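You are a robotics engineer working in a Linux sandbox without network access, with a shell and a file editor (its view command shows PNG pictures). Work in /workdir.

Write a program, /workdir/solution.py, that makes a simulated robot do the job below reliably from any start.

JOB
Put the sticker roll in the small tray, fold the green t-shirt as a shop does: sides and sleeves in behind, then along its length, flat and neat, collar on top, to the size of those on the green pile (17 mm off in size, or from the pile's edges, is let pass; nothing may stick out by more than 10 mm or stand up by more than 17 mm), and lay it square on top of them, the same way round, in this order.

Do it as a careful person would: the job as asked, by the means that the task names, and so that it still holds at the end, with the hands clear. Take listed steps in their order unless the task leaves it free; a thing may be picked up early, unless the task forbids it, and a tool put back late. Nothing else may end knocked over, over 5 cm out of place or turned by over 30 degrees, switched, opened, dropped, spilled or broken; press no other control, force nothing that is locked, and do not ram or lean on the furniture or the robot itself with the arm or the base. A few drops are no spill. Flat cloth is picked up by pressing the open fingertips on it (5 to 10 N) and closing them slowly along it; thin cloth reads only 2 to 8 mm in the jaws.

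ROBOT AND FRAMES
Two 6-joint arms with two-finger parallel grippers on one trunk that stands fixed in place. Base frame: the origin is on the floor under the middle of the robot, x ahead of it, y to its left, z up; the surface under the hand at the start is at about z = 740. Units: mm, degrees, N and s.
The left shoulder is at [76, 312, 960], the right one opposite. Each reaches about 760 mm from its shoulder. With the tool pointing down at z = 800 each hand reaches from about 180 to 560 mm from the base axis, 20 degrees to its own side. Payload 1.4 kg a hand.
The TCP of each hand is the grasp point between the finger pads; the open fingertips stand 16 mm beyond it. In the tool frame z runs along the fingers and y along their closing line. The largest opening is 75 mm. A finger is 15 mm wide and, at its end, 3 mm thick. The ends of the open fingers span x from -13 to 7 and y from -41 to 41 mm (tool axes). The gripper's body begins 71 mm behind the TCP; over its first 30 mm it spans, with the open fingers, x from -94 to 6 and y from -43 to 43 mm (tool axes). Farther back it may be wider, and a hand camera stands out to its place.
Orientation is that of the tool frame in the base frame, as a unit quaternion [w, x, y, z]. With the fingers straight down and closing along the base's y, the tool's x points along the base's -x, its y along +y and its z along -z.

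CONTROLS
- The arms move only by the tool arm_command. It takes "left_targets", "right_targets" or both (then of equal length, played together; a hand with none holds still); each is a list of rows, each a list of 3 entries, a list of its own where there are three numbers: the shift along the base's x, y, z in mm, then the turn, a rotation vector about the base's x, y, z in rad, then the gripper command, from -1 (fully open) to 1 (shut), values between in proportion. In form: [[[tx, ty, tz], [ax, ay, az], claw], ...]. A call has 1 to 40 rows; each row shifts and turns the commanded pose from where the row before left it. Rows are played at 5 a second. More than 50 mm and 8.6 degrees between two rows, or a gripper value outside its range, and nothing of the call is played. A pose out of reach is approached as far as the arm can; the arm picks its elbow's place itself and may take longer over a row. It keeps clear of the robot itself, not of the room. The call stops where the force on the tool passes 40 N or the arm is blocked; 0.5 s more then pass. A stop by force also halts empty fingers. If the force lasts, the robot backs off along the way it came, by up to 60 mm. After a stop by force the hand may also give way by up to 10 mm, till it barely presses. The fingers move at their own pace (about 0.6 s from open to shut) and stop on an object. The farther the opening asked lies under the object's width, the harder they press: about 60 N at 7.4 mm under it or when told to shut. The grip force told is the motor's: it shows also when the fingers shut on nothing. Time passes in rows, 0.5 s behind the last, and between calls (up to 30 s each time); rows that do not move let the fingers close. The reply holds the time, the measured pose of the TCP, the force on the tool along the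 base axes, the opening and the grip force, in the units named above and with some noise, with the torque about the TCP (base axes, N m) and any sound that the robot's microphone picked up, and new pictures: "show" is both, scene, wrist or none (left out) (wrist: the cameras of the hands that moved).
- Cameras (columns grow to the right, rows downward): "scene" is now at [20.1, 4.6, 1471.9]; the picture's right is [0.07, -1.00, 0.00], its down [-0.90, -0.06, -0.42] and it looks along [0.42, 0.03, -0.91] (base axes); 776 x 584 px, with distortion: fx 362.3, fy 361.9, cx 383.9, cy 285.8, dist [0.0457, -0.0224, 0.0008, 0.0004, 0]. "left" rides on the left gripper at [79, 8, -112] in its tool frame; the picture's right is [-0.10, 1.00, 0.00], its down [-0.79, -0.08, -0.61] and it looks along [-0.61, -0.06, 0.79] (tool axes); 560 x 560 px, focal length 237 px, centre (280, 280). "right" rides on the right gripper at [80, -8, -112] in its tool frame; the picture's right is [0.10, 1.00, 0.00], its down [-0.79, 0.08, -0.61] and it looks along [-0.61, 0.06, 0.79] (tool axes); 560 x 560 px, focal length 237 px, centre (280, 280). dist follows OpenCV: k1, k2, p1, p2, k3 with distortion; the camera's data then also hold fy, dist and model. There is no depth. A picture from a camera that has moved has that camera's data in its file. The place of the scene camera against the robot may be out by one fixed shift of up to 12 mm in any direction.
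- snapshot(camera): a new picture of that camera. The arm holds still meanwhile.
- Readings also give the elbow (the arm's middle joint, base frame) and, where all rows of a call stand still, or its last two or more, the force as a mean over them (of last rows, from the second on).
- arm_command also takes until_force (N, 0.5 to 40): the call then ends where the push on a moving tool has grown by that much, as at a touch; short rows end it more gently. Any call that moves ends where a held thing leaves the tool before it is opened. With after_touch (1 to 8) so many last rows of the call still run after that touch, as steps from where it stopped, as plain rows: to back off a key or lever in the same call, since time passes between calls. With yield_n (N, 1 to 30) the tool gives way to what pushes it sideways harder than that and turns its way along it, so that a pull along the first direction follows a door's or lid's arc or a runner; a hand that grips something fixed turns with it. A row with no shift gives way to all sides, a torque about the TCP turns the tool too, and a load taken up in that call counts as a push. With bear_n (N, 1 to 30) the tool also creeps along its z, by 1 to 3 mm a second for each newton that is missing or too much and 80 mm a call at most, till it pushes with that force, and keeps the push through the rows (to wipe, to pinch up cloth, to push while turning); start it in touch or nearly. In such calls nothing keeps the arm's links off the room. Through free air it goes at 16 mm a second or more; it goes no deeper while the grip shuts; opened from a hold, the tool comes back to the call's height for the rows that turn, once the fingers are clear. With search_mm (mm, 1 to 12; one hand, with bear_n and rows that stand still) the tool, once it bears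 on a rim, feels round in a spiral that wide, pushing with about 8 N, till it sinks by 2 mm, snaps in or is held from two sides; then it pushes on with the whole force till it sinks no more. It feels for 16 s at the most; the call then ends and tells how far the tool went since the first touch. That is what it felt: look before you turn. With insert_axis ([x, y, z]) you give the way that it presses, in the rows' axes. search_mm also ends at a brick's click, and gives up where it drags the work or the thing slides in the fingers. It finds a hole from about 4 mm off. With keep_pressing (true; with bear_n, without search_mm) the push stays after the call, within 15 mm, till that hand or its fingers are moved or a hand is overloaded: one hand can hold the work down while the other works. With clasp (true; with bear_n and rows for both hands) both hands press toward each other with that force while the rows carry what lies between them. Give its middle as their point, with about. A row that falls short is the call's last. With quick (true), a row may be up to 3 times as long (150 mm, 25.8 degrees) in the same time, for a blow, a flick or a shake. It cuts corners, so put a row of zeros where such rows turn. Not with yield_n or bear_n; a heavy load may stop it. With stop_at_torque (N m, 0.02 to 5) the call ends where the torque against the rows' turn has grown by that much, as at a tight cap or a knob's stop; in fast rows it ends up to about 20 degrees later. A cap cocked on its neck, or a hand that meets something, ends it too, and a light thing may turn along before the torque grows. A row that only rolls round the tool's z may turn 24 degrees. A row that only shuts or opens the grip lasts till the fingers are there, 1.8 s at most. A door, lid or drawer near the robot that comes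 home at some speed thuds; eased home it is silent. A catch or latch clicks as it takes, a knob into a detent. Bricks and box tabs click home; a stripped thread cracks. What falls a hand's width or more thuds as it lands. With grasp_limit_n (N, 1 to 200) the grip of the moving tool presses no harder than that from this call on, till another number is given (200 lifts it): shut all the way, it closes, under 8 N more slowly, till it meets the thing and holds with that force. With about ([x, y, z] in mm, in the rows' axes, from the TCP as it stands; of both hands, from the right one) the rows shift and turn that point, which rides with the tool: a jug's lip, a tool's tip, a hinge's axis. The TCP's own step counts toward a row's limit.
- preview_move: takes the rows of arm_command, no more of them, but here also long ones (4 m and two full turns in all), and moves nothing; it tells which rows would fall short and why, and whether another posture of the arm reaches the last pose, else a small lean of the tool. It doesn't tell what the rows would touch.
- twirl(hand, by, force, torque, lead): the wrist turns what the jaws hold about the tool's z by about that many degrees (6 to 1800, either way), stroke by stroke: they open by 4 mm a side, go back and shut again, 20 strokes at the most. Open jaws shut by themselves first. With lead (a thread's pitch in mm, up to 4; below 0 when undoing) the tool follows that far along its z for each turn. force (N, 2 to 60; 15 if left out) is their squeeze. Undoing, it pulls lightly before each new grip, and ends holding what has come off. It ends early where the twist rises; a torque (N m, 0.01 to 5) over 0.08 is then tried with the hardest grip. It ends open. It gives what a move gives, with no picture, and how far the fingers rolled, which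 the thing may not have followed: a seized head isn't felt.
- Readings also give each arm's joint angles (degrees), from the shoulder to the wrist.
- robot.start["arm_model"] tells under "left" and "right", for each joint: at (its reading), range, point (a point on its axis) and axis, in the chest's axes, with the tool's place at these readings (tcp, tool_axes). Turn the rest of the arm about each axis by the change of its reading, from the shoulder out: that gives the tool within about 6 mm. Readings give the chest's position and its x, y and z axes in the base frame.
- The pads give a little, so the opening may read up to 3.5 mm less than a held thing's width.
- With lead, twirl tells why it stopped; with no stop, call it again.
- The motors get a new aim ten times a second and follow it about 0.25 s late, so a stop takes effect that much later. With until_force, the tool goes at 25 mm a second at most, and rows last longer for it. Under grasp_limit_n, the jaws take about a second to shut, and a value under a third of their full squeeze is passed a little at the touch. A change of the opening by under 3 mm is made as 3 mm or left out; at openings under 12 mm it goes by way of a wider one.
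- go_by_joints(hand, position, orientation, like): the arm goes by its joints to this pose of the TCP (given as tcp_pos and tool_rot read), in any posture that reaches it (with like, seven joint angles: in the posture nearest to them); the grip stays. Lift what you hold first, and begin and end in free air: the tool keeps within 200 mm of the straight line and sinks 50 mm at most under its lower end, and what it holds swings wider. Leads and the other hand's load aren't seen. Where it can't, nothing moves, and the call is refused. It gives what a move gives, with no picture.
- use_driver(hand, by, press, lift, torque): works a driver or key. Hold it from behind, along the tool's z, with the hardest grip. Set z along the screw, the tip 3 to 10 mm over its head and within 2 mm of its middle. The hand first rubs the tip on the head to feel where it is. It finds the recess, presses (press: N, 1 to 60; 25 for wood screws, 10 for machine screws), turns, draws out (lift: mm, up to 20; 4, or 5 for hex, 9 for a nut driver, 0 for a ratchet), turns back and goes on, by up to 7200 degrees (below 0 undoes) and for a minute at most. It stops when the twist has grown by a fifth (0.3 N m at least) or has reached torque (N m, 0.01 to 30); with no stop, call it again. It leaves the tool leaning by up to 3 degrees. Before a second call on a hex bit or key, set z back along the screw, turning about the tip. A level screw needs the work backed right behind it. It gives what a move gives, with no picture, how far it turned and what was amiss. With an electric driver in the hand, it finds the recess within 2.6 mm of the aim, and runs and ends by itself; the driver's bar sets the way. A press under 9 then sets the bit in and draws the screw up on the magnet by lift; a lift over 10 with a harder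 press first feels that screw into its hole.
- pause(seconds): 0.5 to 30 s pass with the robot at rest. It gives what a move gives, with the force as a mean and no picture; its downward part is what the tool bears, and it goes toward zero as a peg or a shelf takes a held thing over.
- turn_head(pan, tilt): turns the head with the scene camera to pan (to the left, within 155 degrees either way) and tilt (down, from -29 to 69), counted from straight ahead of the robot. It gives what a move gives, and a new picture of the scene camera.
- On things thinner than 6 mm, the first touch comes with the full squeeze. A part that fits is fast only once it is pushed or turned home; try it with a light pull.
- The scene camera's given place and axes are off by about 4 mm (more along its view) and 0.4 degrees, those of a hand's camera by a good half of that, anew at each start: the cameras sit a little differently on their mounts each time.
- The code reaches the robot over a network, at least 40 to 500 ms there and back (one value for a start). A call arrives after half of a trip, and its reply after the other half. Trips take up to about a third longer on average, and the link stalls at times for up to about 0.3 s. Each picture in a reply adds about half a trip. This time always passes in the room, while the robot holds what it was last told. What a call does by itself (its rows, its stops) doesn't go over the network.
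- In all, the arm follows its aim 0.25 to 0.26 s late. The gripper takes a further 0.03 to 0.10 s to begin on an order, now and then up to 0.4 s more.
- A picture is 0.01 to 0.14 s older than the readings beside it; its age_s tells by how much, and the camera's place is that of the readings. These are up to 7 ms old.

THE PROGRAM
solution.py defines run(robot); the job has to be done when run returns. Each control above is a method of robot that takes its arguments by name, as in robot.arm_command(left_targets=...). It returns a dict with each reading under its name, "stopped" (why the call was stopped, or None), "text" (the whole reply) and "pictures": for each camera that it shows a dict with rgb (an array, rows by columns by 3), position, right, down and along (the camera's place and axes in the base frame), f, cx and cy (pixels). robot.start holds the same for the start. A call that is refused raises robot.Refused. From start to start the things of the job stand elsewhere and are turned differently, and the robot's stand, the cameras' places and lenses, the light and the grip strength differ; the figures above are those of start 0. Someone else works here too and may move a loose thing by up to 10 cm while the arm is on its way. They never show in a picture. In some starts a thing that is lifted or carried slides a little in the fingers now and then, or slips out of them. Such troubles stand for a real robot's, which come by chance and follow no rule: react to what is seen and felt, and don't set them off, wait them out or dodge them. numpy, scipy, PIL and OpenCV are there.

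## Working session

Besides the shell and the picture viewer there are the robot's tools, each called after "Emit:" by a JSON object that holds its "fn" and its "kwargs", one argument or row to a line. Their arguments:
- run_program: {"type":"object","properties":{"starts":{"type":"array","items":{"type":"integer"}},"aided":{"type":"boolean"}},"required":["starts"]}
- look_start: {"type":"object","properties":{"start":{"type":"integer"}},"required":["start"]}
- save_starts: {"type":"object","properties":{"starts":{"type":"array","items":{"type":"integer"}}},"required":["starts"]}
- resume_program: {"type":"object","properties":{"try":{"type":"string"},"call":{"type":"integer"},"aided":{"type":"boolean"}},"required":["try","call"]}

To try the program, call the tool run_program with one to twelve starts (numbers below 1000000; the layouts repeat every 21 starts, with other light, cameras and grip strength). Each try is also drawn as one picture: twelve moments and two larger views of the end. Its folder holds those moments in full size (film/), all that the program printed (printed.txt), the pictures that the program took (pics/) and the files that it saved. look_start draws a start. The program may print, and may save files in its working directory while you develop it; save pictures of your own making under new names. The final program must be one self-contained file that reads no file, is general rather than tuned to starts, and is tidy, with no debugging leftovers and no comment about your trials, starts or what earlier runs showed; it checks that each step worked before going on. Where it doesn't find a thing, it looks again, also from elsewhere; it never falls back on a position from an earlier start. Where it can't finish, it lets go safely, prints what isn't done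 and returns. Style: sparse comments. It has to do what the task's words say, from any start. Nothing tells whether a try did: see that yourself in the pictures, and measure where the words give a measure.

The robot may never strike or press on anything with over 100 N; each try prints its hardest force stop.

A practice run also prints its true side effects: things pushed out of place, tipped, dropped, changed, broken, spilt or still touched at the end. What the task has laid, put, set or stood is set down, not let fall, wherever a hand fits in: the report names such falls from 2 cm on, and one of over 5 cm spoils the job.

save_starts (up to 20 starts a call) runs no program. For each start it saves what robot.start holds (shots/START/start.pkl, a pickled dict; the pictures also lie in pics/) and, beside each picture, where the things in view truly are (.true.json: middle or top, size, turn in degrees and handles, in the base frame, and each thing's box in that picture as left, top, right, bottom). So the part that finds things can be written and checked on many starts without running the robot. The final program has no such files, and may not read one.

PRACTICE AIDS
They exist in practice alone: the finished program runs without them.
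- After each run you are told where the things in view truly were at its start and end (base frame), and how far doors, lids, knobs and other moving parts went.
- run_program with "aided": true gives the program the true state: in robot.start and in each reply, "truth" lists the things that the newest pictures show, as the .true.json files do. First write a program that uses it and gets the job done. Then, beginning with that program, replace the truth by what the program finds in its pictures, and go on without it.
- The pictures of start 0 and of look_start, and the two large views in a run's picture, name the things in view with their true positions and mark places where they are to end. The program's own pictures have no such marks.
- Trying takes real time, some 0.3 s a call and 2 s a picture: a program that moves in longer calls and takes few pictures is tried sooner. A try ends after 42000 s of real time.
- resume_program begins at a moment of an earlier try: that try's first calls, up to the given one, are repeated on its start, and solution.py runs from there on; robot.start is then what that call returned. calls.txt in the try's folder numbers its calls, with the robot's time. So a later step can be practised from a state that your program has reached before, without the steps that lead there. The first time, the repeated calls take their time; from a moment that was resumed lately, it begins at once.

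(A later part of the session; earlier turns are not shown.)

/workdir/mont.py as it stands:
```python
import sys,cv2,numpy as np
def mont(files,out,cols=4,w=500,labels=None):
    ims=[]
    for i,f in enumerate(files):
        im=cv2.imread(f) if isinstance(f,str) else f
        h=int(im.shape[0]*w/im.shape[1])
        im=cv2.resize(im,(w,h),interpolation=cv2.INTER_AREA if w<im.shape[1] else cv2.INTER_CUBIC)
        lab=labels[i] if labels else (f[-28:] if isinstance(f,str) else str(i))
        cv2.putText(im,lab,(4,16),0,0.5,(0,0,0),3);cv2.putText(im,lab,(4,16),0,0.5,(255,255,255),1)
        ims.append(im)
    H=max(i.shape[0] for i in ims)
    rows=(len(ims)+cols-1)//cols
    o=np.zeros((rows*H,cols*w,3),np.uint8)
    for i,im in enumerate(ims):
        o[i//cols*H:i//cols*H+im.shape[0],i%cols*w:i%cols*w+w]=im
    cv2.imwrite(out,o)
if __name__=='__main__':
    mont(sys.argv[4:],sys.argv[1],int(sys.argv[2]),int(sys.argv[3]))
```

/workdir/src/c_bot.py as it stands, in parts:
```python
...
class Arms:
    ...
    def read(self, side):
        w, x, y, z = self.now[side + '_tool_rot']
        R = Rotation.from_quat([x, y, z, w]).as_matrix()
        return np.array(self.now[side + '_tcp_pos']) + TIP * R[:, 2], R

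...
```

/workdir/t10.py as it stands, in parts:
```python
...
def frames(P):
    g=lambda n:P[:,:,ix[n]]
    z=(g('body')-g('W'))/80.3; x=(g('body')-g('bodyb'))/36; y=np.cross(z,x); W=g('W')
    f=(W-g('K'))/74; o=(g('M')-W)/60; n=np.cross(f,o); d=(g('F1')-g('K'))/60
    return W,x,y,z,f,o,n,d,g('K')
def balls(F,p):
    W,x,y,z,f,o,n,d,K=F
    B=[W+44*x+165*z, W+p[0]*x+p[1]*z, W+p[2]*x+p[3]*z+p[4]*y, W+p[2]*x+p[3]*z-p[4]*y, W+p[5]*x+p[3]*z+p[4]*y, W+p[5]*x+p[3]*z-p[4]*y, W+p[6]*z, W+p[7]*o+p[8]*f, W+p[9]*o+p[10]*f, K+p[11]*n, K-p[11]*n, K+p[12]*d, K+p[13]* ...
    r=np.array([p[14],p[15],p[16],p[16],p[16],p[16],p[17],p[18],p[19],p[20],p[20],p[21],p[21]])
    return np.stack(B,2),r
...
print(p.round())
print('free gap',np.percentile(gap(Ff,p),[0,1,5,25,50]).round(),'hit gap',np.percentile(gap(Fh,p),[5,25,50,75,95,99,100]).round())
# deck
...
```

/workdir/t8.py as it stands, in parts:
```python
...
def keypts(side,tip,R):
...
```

```bash
cd /workdir && cat > t12.py <<'EOF'
import pickle,numpy as np
src=open('t10.py').read()
exec(src[:src.index('def balls')])
from t8 import S,keypts,vec
def balls(F,cam=True):
    W,x,y,z,f,o,n,d,K=F
    B=[(W+42*x+165*z,20),(W+30*x+122*z,32),(W+22*x+82*z,40),(W-22*x+82*z,42),(W+38*z,38),(W,40),(W+61*o+5*f,41),(W+55*o-40*f,38),(K,55),(K+70*d,42),(K+140*d,42),(W+123*x+54*z,20)]
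    if not cam: B=B[:-1]
    return np.stack([b for b,_ in B],2),np.array([r for _,r in B],float)
def gap(F,cam):
    B,r=balls(F,cam); return (np.linalg.norm(B[:,0,:,None]-B[:,1,None],axis=3)-r[:,None]-r).min((1,2))
Ff,Fh=frames(free),frames(hit)
for cam in (False,True): print('free gap',np.percentile(gap(Ff,cam),[0,1,5,25,50]).round(),'hit gap',np.percentile(gap(Fh,cam),[5,25,50,75,95,99,100]).round())
g=gap(Fh,True); B,r=balls(Fh); D=np.linalg.norm(B[:,0,:,None]-B[:,1,None],axis=3)-r[:,None]-r
print([(round(g[i]),tuple(map(int,np.unravel_index(D[i].argmin(),D[i].shape)))) for i in np.argsort(-g)[:14]])
H=[];info=[]
for k,g,s,i,w,sh in S:
    if k=='deck' and w and 'body' in w and i>2:
        P=np.array(list(keypts(s,*g[s][i]).values())); H.append([P,P]); info.append(s)
H=np.array(H); B,r=balls(frames(H)); c=B[:,0]
G=np.hypot(np.maximum(c[...,0]-140,0),np.maximum(np.maximum(c[...,2]-900,880-c[...,2]),0))-r
print('deck',np.percentile(G.min(1),[5,25,50,75,95,100]).round())
for i in np.argsort(-G.min(1))[:10]: print(info[i],round(G[i].min()),G[i].argmin(),'tip',c[i,0].round(),'W',c[i,5].round(),'cam',c[i,-1].round())
EOF
python3 t12.py; grep -m3 -A3 bear runs/009_start4/calls.txt | cut -c1-400
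```

```text
free gap [-62. -39. -17.   7.  34.] hit gap [-44. -22. -16.  -8.  32.  67.  83.]
free gap [-62. -44. -29.  -3.  19.] hit gap [-45. -26. -18. -13.  -4.  14.  22.]
[(22, (6, 8)), (22, (3, 5)), (19, (3, 5)), (18, (10, 7)), (15, (10, 8)), (14, (6, 2)), (14, (3, 5)), (14, (6, 8)), (14, (3, 6)), (11, (5, 3)), (9, (6, 7)), (8, (6, 8)), (6, (1, 3)), (2, (3, 3))]
deck [-20.  -4.  18.  31.  46.  65.]
left 65 11 tip [228. 203. 819.] W [278. 353. 884.] cam [174. 329. 802.]
right 54 11 tip [ 216. -319.  864.] W [ 260. -308. 1028.] cam [ 139. -290.  974.]
right 48 1 tip [203. -30. 843.] W [ 267. -125.  969.] cam [ 222. -166.  849.]
right 48 3 tip [ 242. -293.  778.] W [ 234. -359.  935.] cam [ 270. -235.  899.]
right 47 1 tip [ 202. -144.  833.] W [ 263. -207.  979.] cam [207. -87. 958.]
right 46 3 tip [ 252. -166.  768.] W [ 227. -135.  934.] cam [ 273. -248.  877.]
right 46 11 tip [ 220. -137.  786.] W [ 233. -229.  928.] cam [204. -99. 916.]
right 45 3 tip [252. -84. 793.] W [233. -40. 957.] cam [ 279. -156.  907.]
left 44 2 tip [210. 207. 811.] W [233. 342. 912.] cam [220. 213. 948.]
left 43 5 tip [254. 207. 783.] W [212. 158. 941.] cam [184.  96. 825.]
```

```bash
cd /workdir && cat >> t12.py <<'EOF'
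Fr=[]
for k,g,s,i,w,sh in S:
    if k=='deck' and w and 'body' in w and i>2:
        for j in range(max(1,i-4),i): P=np.array(list(keypts(s,*g[s][j]).values())); Fr.append([P,P])
cf=balls(frames(np.array(Fr)))[0][:,0]
def dg(c,q):
    rr=r+np.r_[q[3],q[3],q[4],q[4],q[5],q[5],0,0,0,0,0,q[6]]
    return np.hypot(np.maximum(c[...,0]-q[0],0),np.maximum(np.maximum(c[...,2]-q[1],q[2]-c[...,2]),0))-rr
best=None
for q0 in ([170,900,880,0,0,0,0],[175,910,800,0,0,0,-10],[190,920,880,-10,-10,0,-10]):
    q=least_squares(lambda q:np.r_[np.minimum(dg(cf,q).min(1),0)*.5,np.maximum(dg(c,q).min(1)+2,0),q[3:]*.3],q0,loss='soft_l1',f_scale=8).x
    print('deck',q.round(),np.percentile(dg(cf,q).min(1),[0,1,5,25]).round(),np.percentile(dg(c,q).min(1),[5,50,75,95,100]).round(),np.bincount(dg(c,q).argmin(1)))
G=dg(c,q)
for i in np.argsort(-G.min(1))[:6]: print(info[i],round(G[i].min()),G[i].argmin(),'tip',c[i,0].round(),'W',c[i,5].round(),'cam',c[i,-1].round())
EOF
python3 t12.py | tail -9; head -12 runs/009_start4/calls.txt | cut -c1-250
```

```text
deck [225. 901. 840. -30. -40. -36. -19.] [-41. -28.  -2.  -2.] [-3. -2. -1.  3. 16.] [ 0 72  2 25  1  0  6  1  1  0  0 23]
deck [221. 901. 802. -30. -39. -36. -19.] [-41. -27.  -3.  -2.] [-3. -2. -1.  3. 14.] [ 0 83  3 22  1  0  5  0  1  0  0 16]
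deck [225. 901. 840. -30. -40. -36. -19.] [-41. -28.  -2.  -2.] [-3. -2. -1.  3. 16.] [ 0 72  2 25  1  0  6  1  1  0  0 23]
left 16 1 tip [228. 203. 819.] W [278. 353. 884.] cam [174. 329. 802.]
right 10 1 tip [ 227. -317.  840.] W [ 262. -336. 1006.] cam [ 147. -295.  950.]
right 8 1 tip [192.  54. 866.] W [ 160.   45. 1033.] cam [102. -24. 934.]
right 6 1 tip [ 180. -322.  865.] W [ 204. -319. 1033.] cam [  93. -353.  966.]
right 6 1 tip [ 216. -319.  864.] W [ 260. -308. 1028.] cam [ 139. -290.  974.]
left 4 1 tip [202. 246. 865.] W [ 145.  236. 1025.] cam [141. 342. 942.]
1 2.6 s arm_command
2 3.8 s turn_head
3 7.9 s arm_command
4 9.1 s arm_command
5 10.5 s arm_command
6 11.6 s arm_command
7 13.4 s arm_command
8 21.5 s arm_command
9 22.9 s arm_command
10 26.5 s arm_command
11 30.7 s arm_command
12 32.1 s arm_command
```

```bash
cd /workdir && cat > t13.py <<'EOF'
import io,contextlib
with contextlib.redirect_stdout(io.StringIO()): exec(open('t12.py').read())
use=[0,1,2,3,4,5,6,11]
def dg(c,q):
    c=c[:,use]
    return np.hypot(np.maximum(c[...,0]-q[0],0),np.maximum(np.maximum(c[...,2]-q[1],q[2]-c[...,2]),0))-q[3:]
rng=np.random.default_rng(0); R=[]
for t in range(25):
    q0=np.r_[rng.uniform(150,210),rng.uniform(860,920),rng.uniform(800,860),r[use]*rng.uniform(.5,1.2)]
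    s=least_squares(lambda q:np.r_[np.minimum(dg(cf,q).min(1),0),np.maximum(dg(c,q).min(1)+2,0),(q[3:]-r[use])*.15],q0,loss='soft_l1',f_scale=8)
    R.append((s.cost,s.x))
for cost,q in sorted(R,key=lambda a:a[0])[:3]:
    print(round(cost),q.round(),np.percentile(dg(cf,q).min(1),[0,1,5,25]).round(),np.percentile(dg(c,q).min(1),[5,50,75,95,100]).round(),np.bincount(dg(c,q).argmin(1)))
q=sorted(R,key=lambda a:a[0])[0][1]; G=dg(cf,q)
for i in np.argsort(G.min(1))[:24:3]: print(round(G[i].min()),G[i].argmin(),'tip',cf[i,0].round(),'W',cf[i,5].round(),'cam',cf[i,-1].round())
EOF
python3 t13.py
```

```text
284 [227. 912. 798.   0.   1.   0.   1.   0.   0.   1.   0.] [-1. -1. -1. -1.] [-1. -1. -1. -0. -0.] [ 2 79  0 31  0  0  3 16]
285 [227. 913. 791.   0.   1.   0.   1.   0.   0.   1.   0.] [-1. -1. -1. -1.] [-1. -1. -1. -0. -0.] [ 2 79  0 33  0  0  1 16]
285 [227. 907. 795.   0.   0.   1.   1.   0.   0.   1.   0.] [-1. -1. -1. -1.] [-1. -1. -0. -0. -0.] [44  0 38 31  0  0  2 16]
-1 6 tip [ 272. -177.  774.] W [194. -62. 872.] cam [ 174. -194.  868.]
-1 3 tip [ 229. -264.  826.] W [ 214. -227.  992.] cam [ 216. -348.  934.]
-1 3 tip [266. -95. 778.] W [172. -90. 920.] cam [ 196. -195.  840.]
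-1 3 tip [267. 121. 802.] W [224. 108. 966.] cam [290. 208. 906.]
-1 3 tip [247. -52. 793.] W [ 229. -169.  916.] cam [ 265. -188.  788.]
-1 3 tip [225. 216. 816.] W [225. 265. 980.] cam [223. 140. 931.]
-1 3 tip [ 245. -282.  794.] W [ 212. -273.  961.] cam [ 235. -172.  876.]
-1 3 tip [252. -67. 775.] W [184. -86. 931.] cam [ 207. -180.  838.]
```

```bash
cd /workdir && python3 - <<'EOF'
s=open('t13.py').read()
s=s.replace("    return np.hypot(np.maximum(c[...,0]-q[0],0),np.maximum(np.maximum(c[...,2]-q[1],q[2]-c[...,2]),0))-q[3:]",
"    a,b=c[...,0]-q[0],np.maximum(c[...,2]-q[1],q[2]-c[...,2])\n    return np.hypot(np.maximum(a,0),np.maximum(b,0))+np.minimum(np.maximum(a,b),0)-q[3:]")
s+="""
G=dg(c,q)
for i in np.argsort(-G.min(1))[:6]: print('hit',info[i],round(G[i].min()),G[i].argmin(),'tip',c[i,0].round(),'W',c[i,5].round(),'cam',c[i,-1].round())
"""
open('t13.py','w').write(s)
EOF
python3 t13.py
```

```text
2418 [320. 864. 921.  57.  33.  32.  32.  32.  39.  32.  33.] [-4. -4. -3. -1.] [-3.  1.  5. 11. 15.] [ 7 28 34 19 15  4  1 23]
2576 [297. 872. 931.  20.  35.  34.  34.  34.  42.  44.  34.] [-11.  -4.  -3.  -1.] [-4.  1.  5. 11. 19.] [ 0 27 32 21 17  7  2 25]
3176 [226. 876. 846.  -8.  -4.  -3.  -3.   1. -14.  -7.  -8.] [-11.  -8.  -5.  -0.] [-8. -0.  5. 13. 23.] [30 45 24 13  3  1  0 15]
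-4 1 tip [188. 110. 848.] W [ 179.  135. 1016.] cam [ 83. 156. 924.]
-4 1 tip [205. 110. 848.] W [ 196.  135. 1016.] cam [100. 156. 924.]
-4 7 tip [ 258. -236.  835.] W [ 212. -303.  984.] cam [ 133. -244.  892.]
-4 1 tip [ 220. -181.  848.] W [ 229. -225. 1013.] cam [ 188. -300.  909.]
-4 7 tip [ 242. -256.  822.] W [ 208. -252.  989.] cam [ 146. -323.  893.]
-4 7 tip [ 226. -256.  822.] W [ 191. -252.  989.] cam [ 129. -323.  893.]
-4 7 tip [207. 116. 799.] W [213. 125. 969.] cam [107.  96. 892.]
-4 2 tip [195. -75. 823.] W [ 252. -155.  962.] cam [135. -91. 945.]
hit right 15 2 tip [217. -81. 827.] W [ 209. -111.  995.] cam [150. -12. 925.]
hit right 13 2 tip [ 218. -264.  826.] W [ 202. -227.  992.] cam [ 204. -348.  934.]
hit left 12 1 tip [215. 297. 834.] W [251. 250. 994.] cam [136. 301. 946.]
hit left 12 5 tip [285. 306. 769.] W [281. 443. 870.] cam [183. 353. 848.]
hit left 12 2 tip [180. 152. 831.] W [204. 221. 985.] cam [ 89. 179. 930.]
hit right 12 4 tip [ 244. -173.  791.] W [ 210. -110.  945.] cam [ 239. -237.  912.]
```

```bash
cd /workdir && cat > t14.py <<'EOF'
import io,contextlib,cv2
with contextlib.redirect_stdout(io.StringIO()): exec(open('t12.py').read())
im=np.full((700,1400,3),255,np.uint8)
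cols={0:(0,0,255),1:(0,140,255),2:(0,180,0),3:(120,180,0),4:(255,0,0),5:(255,0,180),6:(120,120,120),11:(0,0,0)}
for off,C in ((0,cf),(700,c)):
    for x in range(50,400,50): cv2.line(im,(off+2*(x-50),0),(off+2*(x-50),700),(220,220,220)); cv2.putText(im,str(x),(off+2*(x-50),690),0,.5,(0,0,0))
    for z in range(700,1050,50): cv2.line(im,(off,2*(1050-z)),(off+700,2*(1050-z)),(220,220,220)); cv2.putText(im,str(z),(off,2*(1050-z)),0,.5,(0,0,0))
    for b,col in cols.items():
        for p in C[:,b]:
            if p[0]<390: cv2.circle(im,(off+int(2*(p[0]-50)),int(2*(1050-p[2]))),2,col,-1)
cv2.imwrite('/tmp/a.png',im)
EOF
python3 t14.py
```

```text
(no output)
```

View /tmp/a.png

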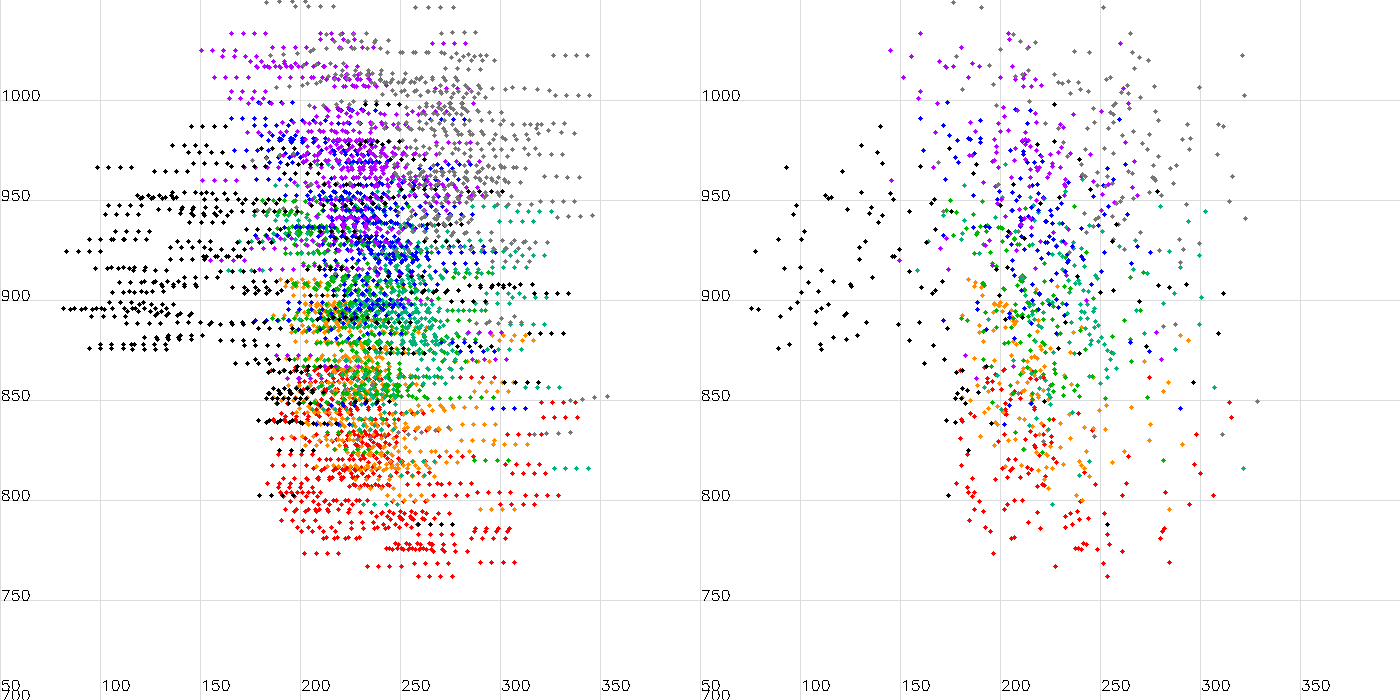

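```bash
cd /workdir && python3 - <<'EOF'
import cv2
from mont import mont
ims=[];lab=[]
for k in (5,7):
    d=f'runs/009_start{k}/'
    for n in ('c_pinch_left','c_pinch_right','c_over_left','c_over_right','c_half_left','c_half_right','c_down_left','c_down_right'):
        ims.append(cv2.imread(d+n+'.png')[:420,:]); lab.append(f'{k} {n}')
    for n in ('c_down_scene','map3'):
        ims.append(cv2.imread(d+n+'.png')[130:370,380:700]); lab.append(f'{k} {n}')
mont(ims,'/tmp/a.png',5,360,lab)
EOF
```

```text
(no output)
```

View /tmp/a.png

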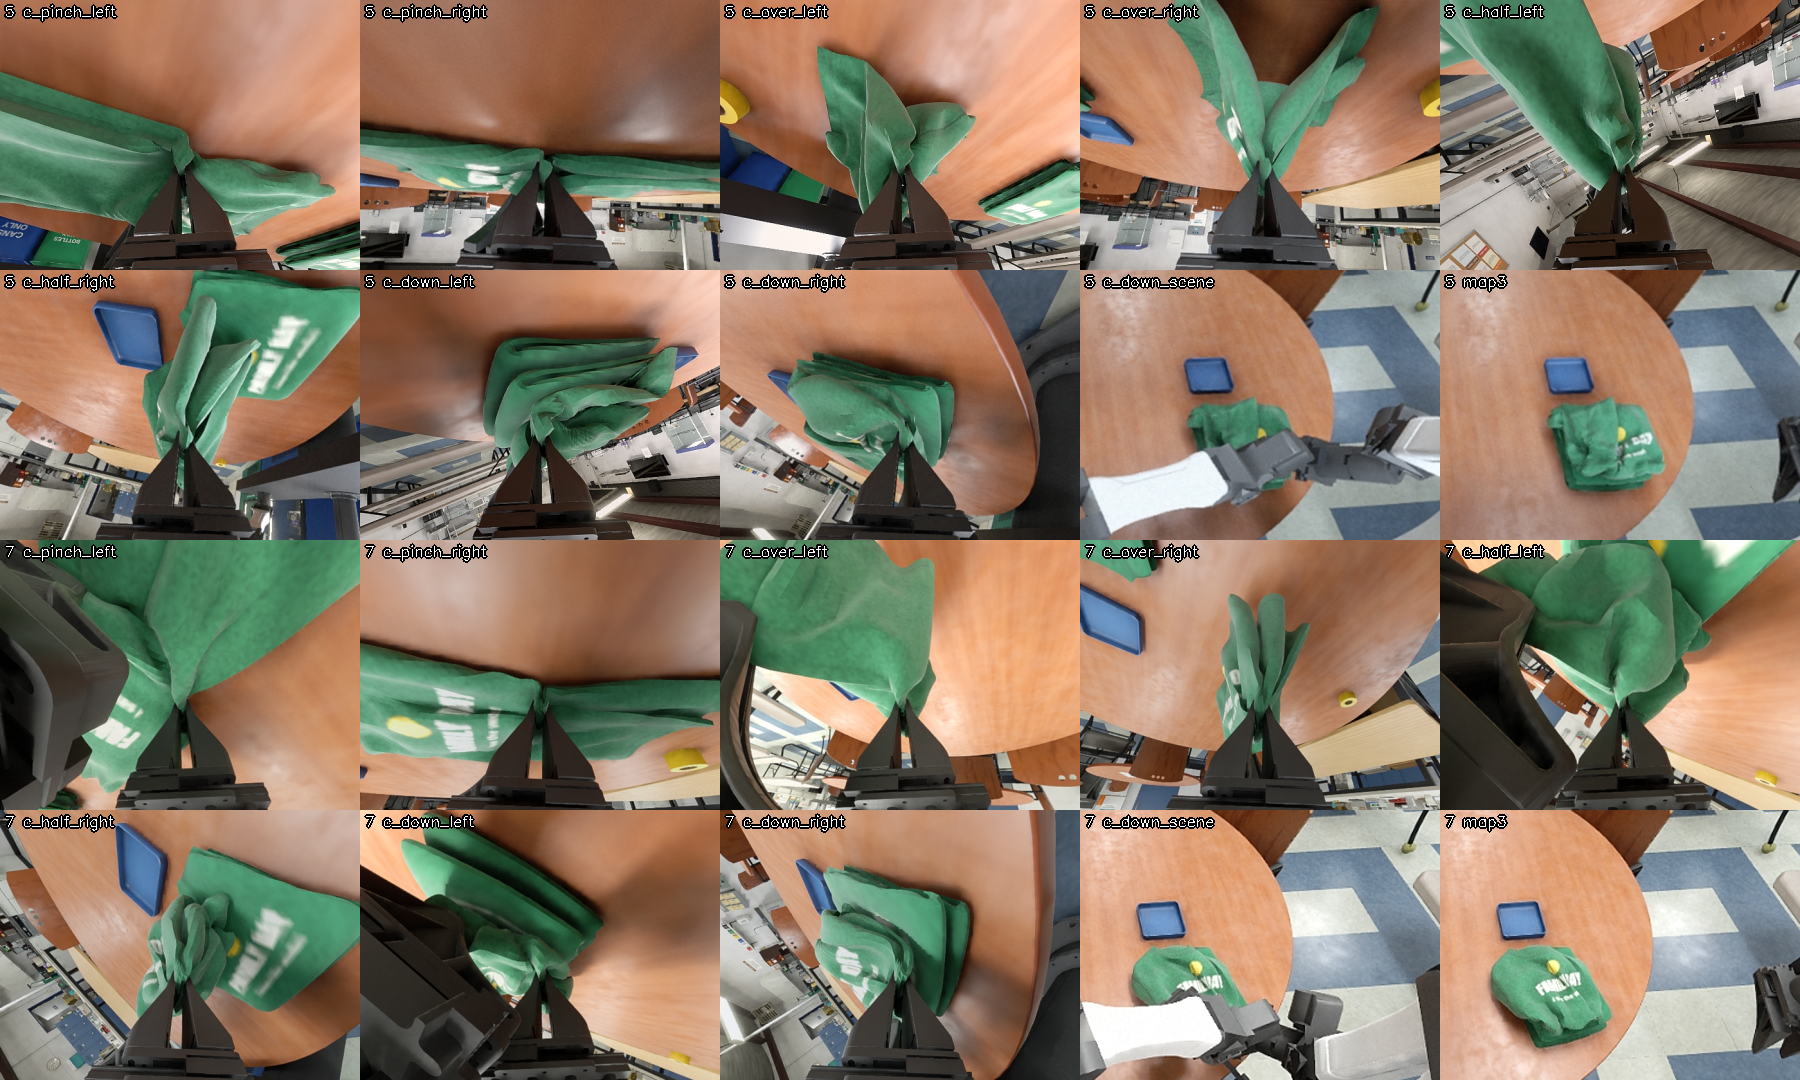

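```bash
cd /workdir && ls && cat mk.sh && cat src/a_geo.py && cat src/c_bot.py
```

```text
__pycache__
cal.pkl
cal.py
cal.txt
coll.pkl
crop.py
e1.py
e2.py
e3.py
layouts.pkl
lib.py
mk.sh
mont.py
om.py
pics
prev_s.pkl
runs
shots
sm.sh
solution.py
src
start0
t1.py
t10.py
t11.py
t12.py
t13.py
t14.py
t2.py
t3.py
t4.py
t5.py
t6.py
t7.py
t8.py
t9.py
vis.py
#!/bin/bash
cd /workdir/src; cat a_geo.py dbg.py b_see.py c_bot.py d_cloth.py "$@" > /workdir/solution.py && python3 -m py_compile /workdir/solution.py
import math

import cv2
import numpy as np
from scipy import ndimage as ndi
from scipy.optimize import least_squares
from scipy.spatial.transform import Rotation

SIDES = ('left', 'right')
UP = np.array([0.0, 0.0, 1.0])
TABLE = 740.0
CLOTH = TABLE + 3
TIP = 16.0
SHOULDER = {'left': np.array([60.0, 300.0, 960.0]), 'right': np.array([60.0, -300.0, 960.0])}


class Failed(Exception):
    pass


# ---------------------------------------------------------------- geometry

def vec(*a):
    return np.array(a, float)


def unit(v):
    return np.asarray(v, float) / np.linalg.norm(v)


def at(p, z):
    return vec(p[0], p[1], z)


def way(deg):
    return vec(np.cos(np.radians(deg)), np.sin(np.radians(deg)), 0)


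def heading(v):
    return float(np.degrees(np.arctan2(v[1], v[0])))


def wrap(deg, period=360.0):
    return (deg + period / 2) % period - period / 2


def spin(rotvec):
    return cv2.Rodrigues(np.asarray(rotvec, float))[0]


def tool(towards, pitch=0.0, roll=0.0):
    """Fingers down, camera side at heading `towards`. Pitch leans the wrist to the camera side,
    roll tips the hand about that heading."""
    x = way(towards)
    down = np.stack([x, np.cross(-UP, x), -UP], 1)
    return spin(x * np.radians(roll)) @ down @ spin([0, -np.radians(pitch), 0])


def turn_between(R, R0):
    return cv2.Rodrigues(R @ R0.T)[0].ravel()


def joint_room(side, tip, R):
    """Room left to each limit of the arm, about in degrees, with the fingertips at tip."""
    x, z = R[:, 0], R[:, 2]
    w = tip - 44 * x - (166.3 + TIP) * z - SHOULDER[side]
    r = math.hypot(w[0], w[1])
    e, n = vec(w[0] / r, w[1] / r, 0), vec(-w[1] / r, w[0] / r, 0)
    pitch = math.atan2(z @ e, -z[2])
    x0 = -(e * math.cos(pitch) + UP * math.sin(pitch))
    roll = math.atan2(-x0 @ R[:, 1], x0 @ x)
    r, h = r - 74 * math.sin(pitch) - 20, w[2] + 74 * math.cos(pitch)
    span = math.hypot(r, h)
    bend = math.acos(max(-1, min(1, (span ** 2 - 264.0 ** 2 - 252.2 ** 2) / (2 * 264.0 * 252.2))))
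    shoulder = math.atan2(r, h) - math.atan2(252.2 * math.sin(bend), 264.0 + 252.2 * math.cos(bend))
    wrist = 166.2 - math.degrees(pitch + shoulder + bend)
    return [(512 - span) / 2, 158 - math.degrees(bend), 88 - abs(wrist), 75 - abs(math.degrees(math.asin(z @ n))),
            118 - abs(math.degrees(roll)), 85 - abs(heading(e))]


# Balls that stand for a hand, from its fingertips: body, wrist, camera, fingers.
BALLS = np.array([[-44, 0, -102], [-44, 0, -182], [79, 0, -128], [-5, 0, -45]], float)
RADII = vec(50, 66, 22, 28)


def shortfalls(poses, floor, spare):
    """How far the poses come short of room at the joints, the table, the robot's own deck and each other."""
    short, balls = [], []
    for side, (tip, R) in poses.items():
        c = tip + BALLS @ R.T
        deck = np.hypot(np.maximum(c[:, 0] - 140, 0), np.abs(c[:, 2] - 850).clip(50) - 50)
        short += [spare - np.array(joint_room(side, tip, R)), (10 + RADII - deck) / 2, (floor + 12 + RADII[:3] - c[:3, 2]) / 2]
        balls.append(c)
    if len(balls) == 2:
        short.append((8 + RADII[:, None] + RADII - np.linalg.norm(balls[0][:, None] - balls[1], axis=2)).ravel() / 2)
    return np.maximum(np.concatenate(short), 0)


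def fit_hands(tips, wanted, before=None, level=False, floor=TABLE, spare=8.0, stiff=(1, 1, 1)):
    """Orientations near the wanted ones that the arms can take, and what is still lacking.
    With level, the two fingertips of a hand stay at one height."""
    sides = list(tips)
    before = before or wanted

    def poses(x):
        return {s: (tips[s], spin(np.radians(x[3 * i:3 * i + 3])) @ before[s]) for i, s in enumerate(sides)}

    def cost(x):
        p = poses(x)
        off = [np.degrees(turn_between(p[s][1], wanted[s])) * stiff for s in sides]
        return np.concatenate(off + [0.3 * x, 8 * shortfalls(p, floor, spare), [2000 * level * p[s][1][2, 1] for s in sides]])

    best = poses(least_squares(cost, np.zeros(3 * len(sides)), diff_step=1e-3, ftol=1e-3, max_nfev=30).x)
    return best, shortfalls(best, floor, 0).max()


def project(cam, P):
    d = np.asarray(P, np.float32) - np.float32(cam['position'])
    z = d @ np.float32(cam['along'])
    z = np.maximum(z, 1.0)
    x, y = d @ np.float32(cam['right']) / z, d @ np.float32(cam['down']) / z
    if cam.get('dist') is not None:
        k1, k2, p1, p2, k3 = map(float, cam['dist'])
        r = np.minimum(x * x + y * y, 2.5)
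        s = 1 + r * (k1 + r * (k2 + r * k3))
        x, y = x * s + 2 * p1 * x * y + p2 * (r + 2 * x * x), y * s + p1 * (r + 2 * y * y) + 2 * p2 * x * y
    return np.stack([cam['f'] * x + cam['cx'], cam.get('fy', cam['f']) * y + cam['cy']], -1).astype(np.float32)


def rays(cam, uv):
    uv = np.asarray(uv, float).reshape(-1, 1, 2)
    K = np.array([[cam['f'], 0, cam['cx']], [0, cam.get('fy', cam['f']), cam['cy']], [0, 0, 1]], float)
    dist = np.zeros(5) if cam.get('dist') is None else np.asarray(cam['dist'], float)
    xy = cv2.undistortPoints(uv, K, dist).reshape(-1, 2)
    return xy[:, :1] * cam['right'] + xy[:, 1:] * cam['down'] + cam['along']


def onto(origin, directions, z):
    return origin + directions * ((z - origin[2]) / np.minimum(directions[:, 2], -1e-3))[:, None]


# ---------------------------------------------------------------- moving

def claw(mm):
    return float(np.clip(1 - mm / 37.5, -1, 1))


class Arms:
    """Moves the fingertips in the scene camera's frame, allowing for each arm's last measured error."""

    def __init__(self, robot):
        self.robot = robot
        self.now = robot.start
        self.grip = {s: 1.0 if self.now[s + '_gripper_force'] > 20 else claw(self.width(s)) for s in SIDES}
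        self.error = {s: np.zeros(6) for s in SIDES}

    def width(self, side):
        return self.now[side + '_gripper_width']

    def read(self, side):
        w, x, y, z = self.now[side + '_tool_rot']
        R = Rotation.from_quat([x, y, z, w]).as_matrix()
        return np.array(self.now[side + '_tcp_pos']) + TIP * R[:, 2], R

    def pose(self, side):
        tip, R = self.read(side)
        return tip + self.error[side][:3], spin(self.error[side][3:]) @ R

    def play(self, rows, **options):
        count = len(next(iter(rows.values())))
        show = options.pop('show', None)
        for i in range(0, count, 40):
            extra = {'show': show} if show and i + 40 >= count else {}
            self.now = self.robot.arm_command(**{s + '_targets': r[i:i + 40] for s, r in rows.items()}, **options, **extra)
            for s, r in rows.items():
                self.grip[s] = r[i:i + 40][-1][2]
            if self.now['stopped']:
                break
        dbg_state(self, rows, options)
        return not self.now['stopped']

    def go(self, paths, step=45.0, turn=8.0, rest=0, **options):
        """paths: for each hand a list of (fingertip place, orientation[, opening]), played side by side."""
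        state = {s: self.pose(s) + (self.grip[s],) for s in paths}
        rows = {s: [] for s in paths}
        for goals in zip(*paths.values()):
            legs = {}
            for s, (tip, R, *opening) in zip(paths, goals):
                tip0, R0, g0 = state[s]
                state[s] = (tip, R, claw(opening[0]) if opening else g0)
                legs[s] = (tip - TIP * R[:, 2] - tip0 + TIP * R0[:, 2], turn_between(R, R0), g0)
            n = int(max(max(np.linalg.norm(d) / step, np.degrees(np.linalg.norm(r)) / turn) for d, r, _ in legs.values())) + 1
            for s, (d, r, g0) in legs.items():
                rows[s] += [[(d / n).tolist(), (r / n).tolist(), state[s][2]]] * n
        for s in rows:
            rows[s] += [[[0, 0, 0], [0, 0, 0], state[s][2]]] * rest
        return self.play(rows, **options)

    def carry(self, stations, floor=TABLE, spare=7.0, **options):
        """stations: for each one the fingertips' places and the orientations wanted there."""
        before = {s: self.pose(s)[1] for s in stations[0][0]}
        paths = {s: [] for s in before}
        for tips, wanted in stations:
            poses, lack = fit_hands(tips, wanted, before, floor=floor, spare=spare)
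            if lack > 0:
                dbg('  lack', lack, tips)
            for s in paths:
                paths[s].append(poses[s])
                before[s] = poses[s][1]
        return self.go(paths, **options)

    def fingers(self, sides, openings, **options):
        # A row that does not move at all would wait for the fingers each time.
        return self.play({s: [[[0, 0, 0.2 * (-1) ** k], [0, 0, 0], claw(mm)] for k, mm in enumerate(openings)]
                          for s in sides}, **options)

    def picture(self, camera):
        return self.robot.snapshot(camera=camera)['pictures'][camera]

    def locate(self, side, field, z):
        """Measures the hand's true pose against a known cloth outline."""
        cam = self.now['pictures'].get(side) or self.picture(side)
        x = register(cam, self.read(side)[0], field, z, self.error[side])
        if x is not None:
            self.error[side] = x
        return x is not None

    def park(self, sides=SIDES):
        now = {s: self.pose(s) for s in sides}
        clear = {s: at(tip + 50 * unit(at(SHOULDER[s] - tip, 0)) * (tip[0] > 420), max(tip[2], 860)) for s, (tip, _) in now.items()}
        if any(tip[2] < 850 for tip, _ in now.values()):
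            self.carry([(clear, {s: now[s][1] for s in sides})])
        for _ in range(2):
            goal = {s: vec(230, 520 * np.sign(SHOULDER[s][1]), 930) for s in sides}
            self.go({s: [(goal[s], tool(180 + 10 * np.sign(goal[s][1])))] for s in sides})
            if all(np.linalg.norm(self.pose(s)[0] - goal[s]) < 60 for s in sides):
                break

    def overview(self):
        self.park()
        return self.picture('scene')
```

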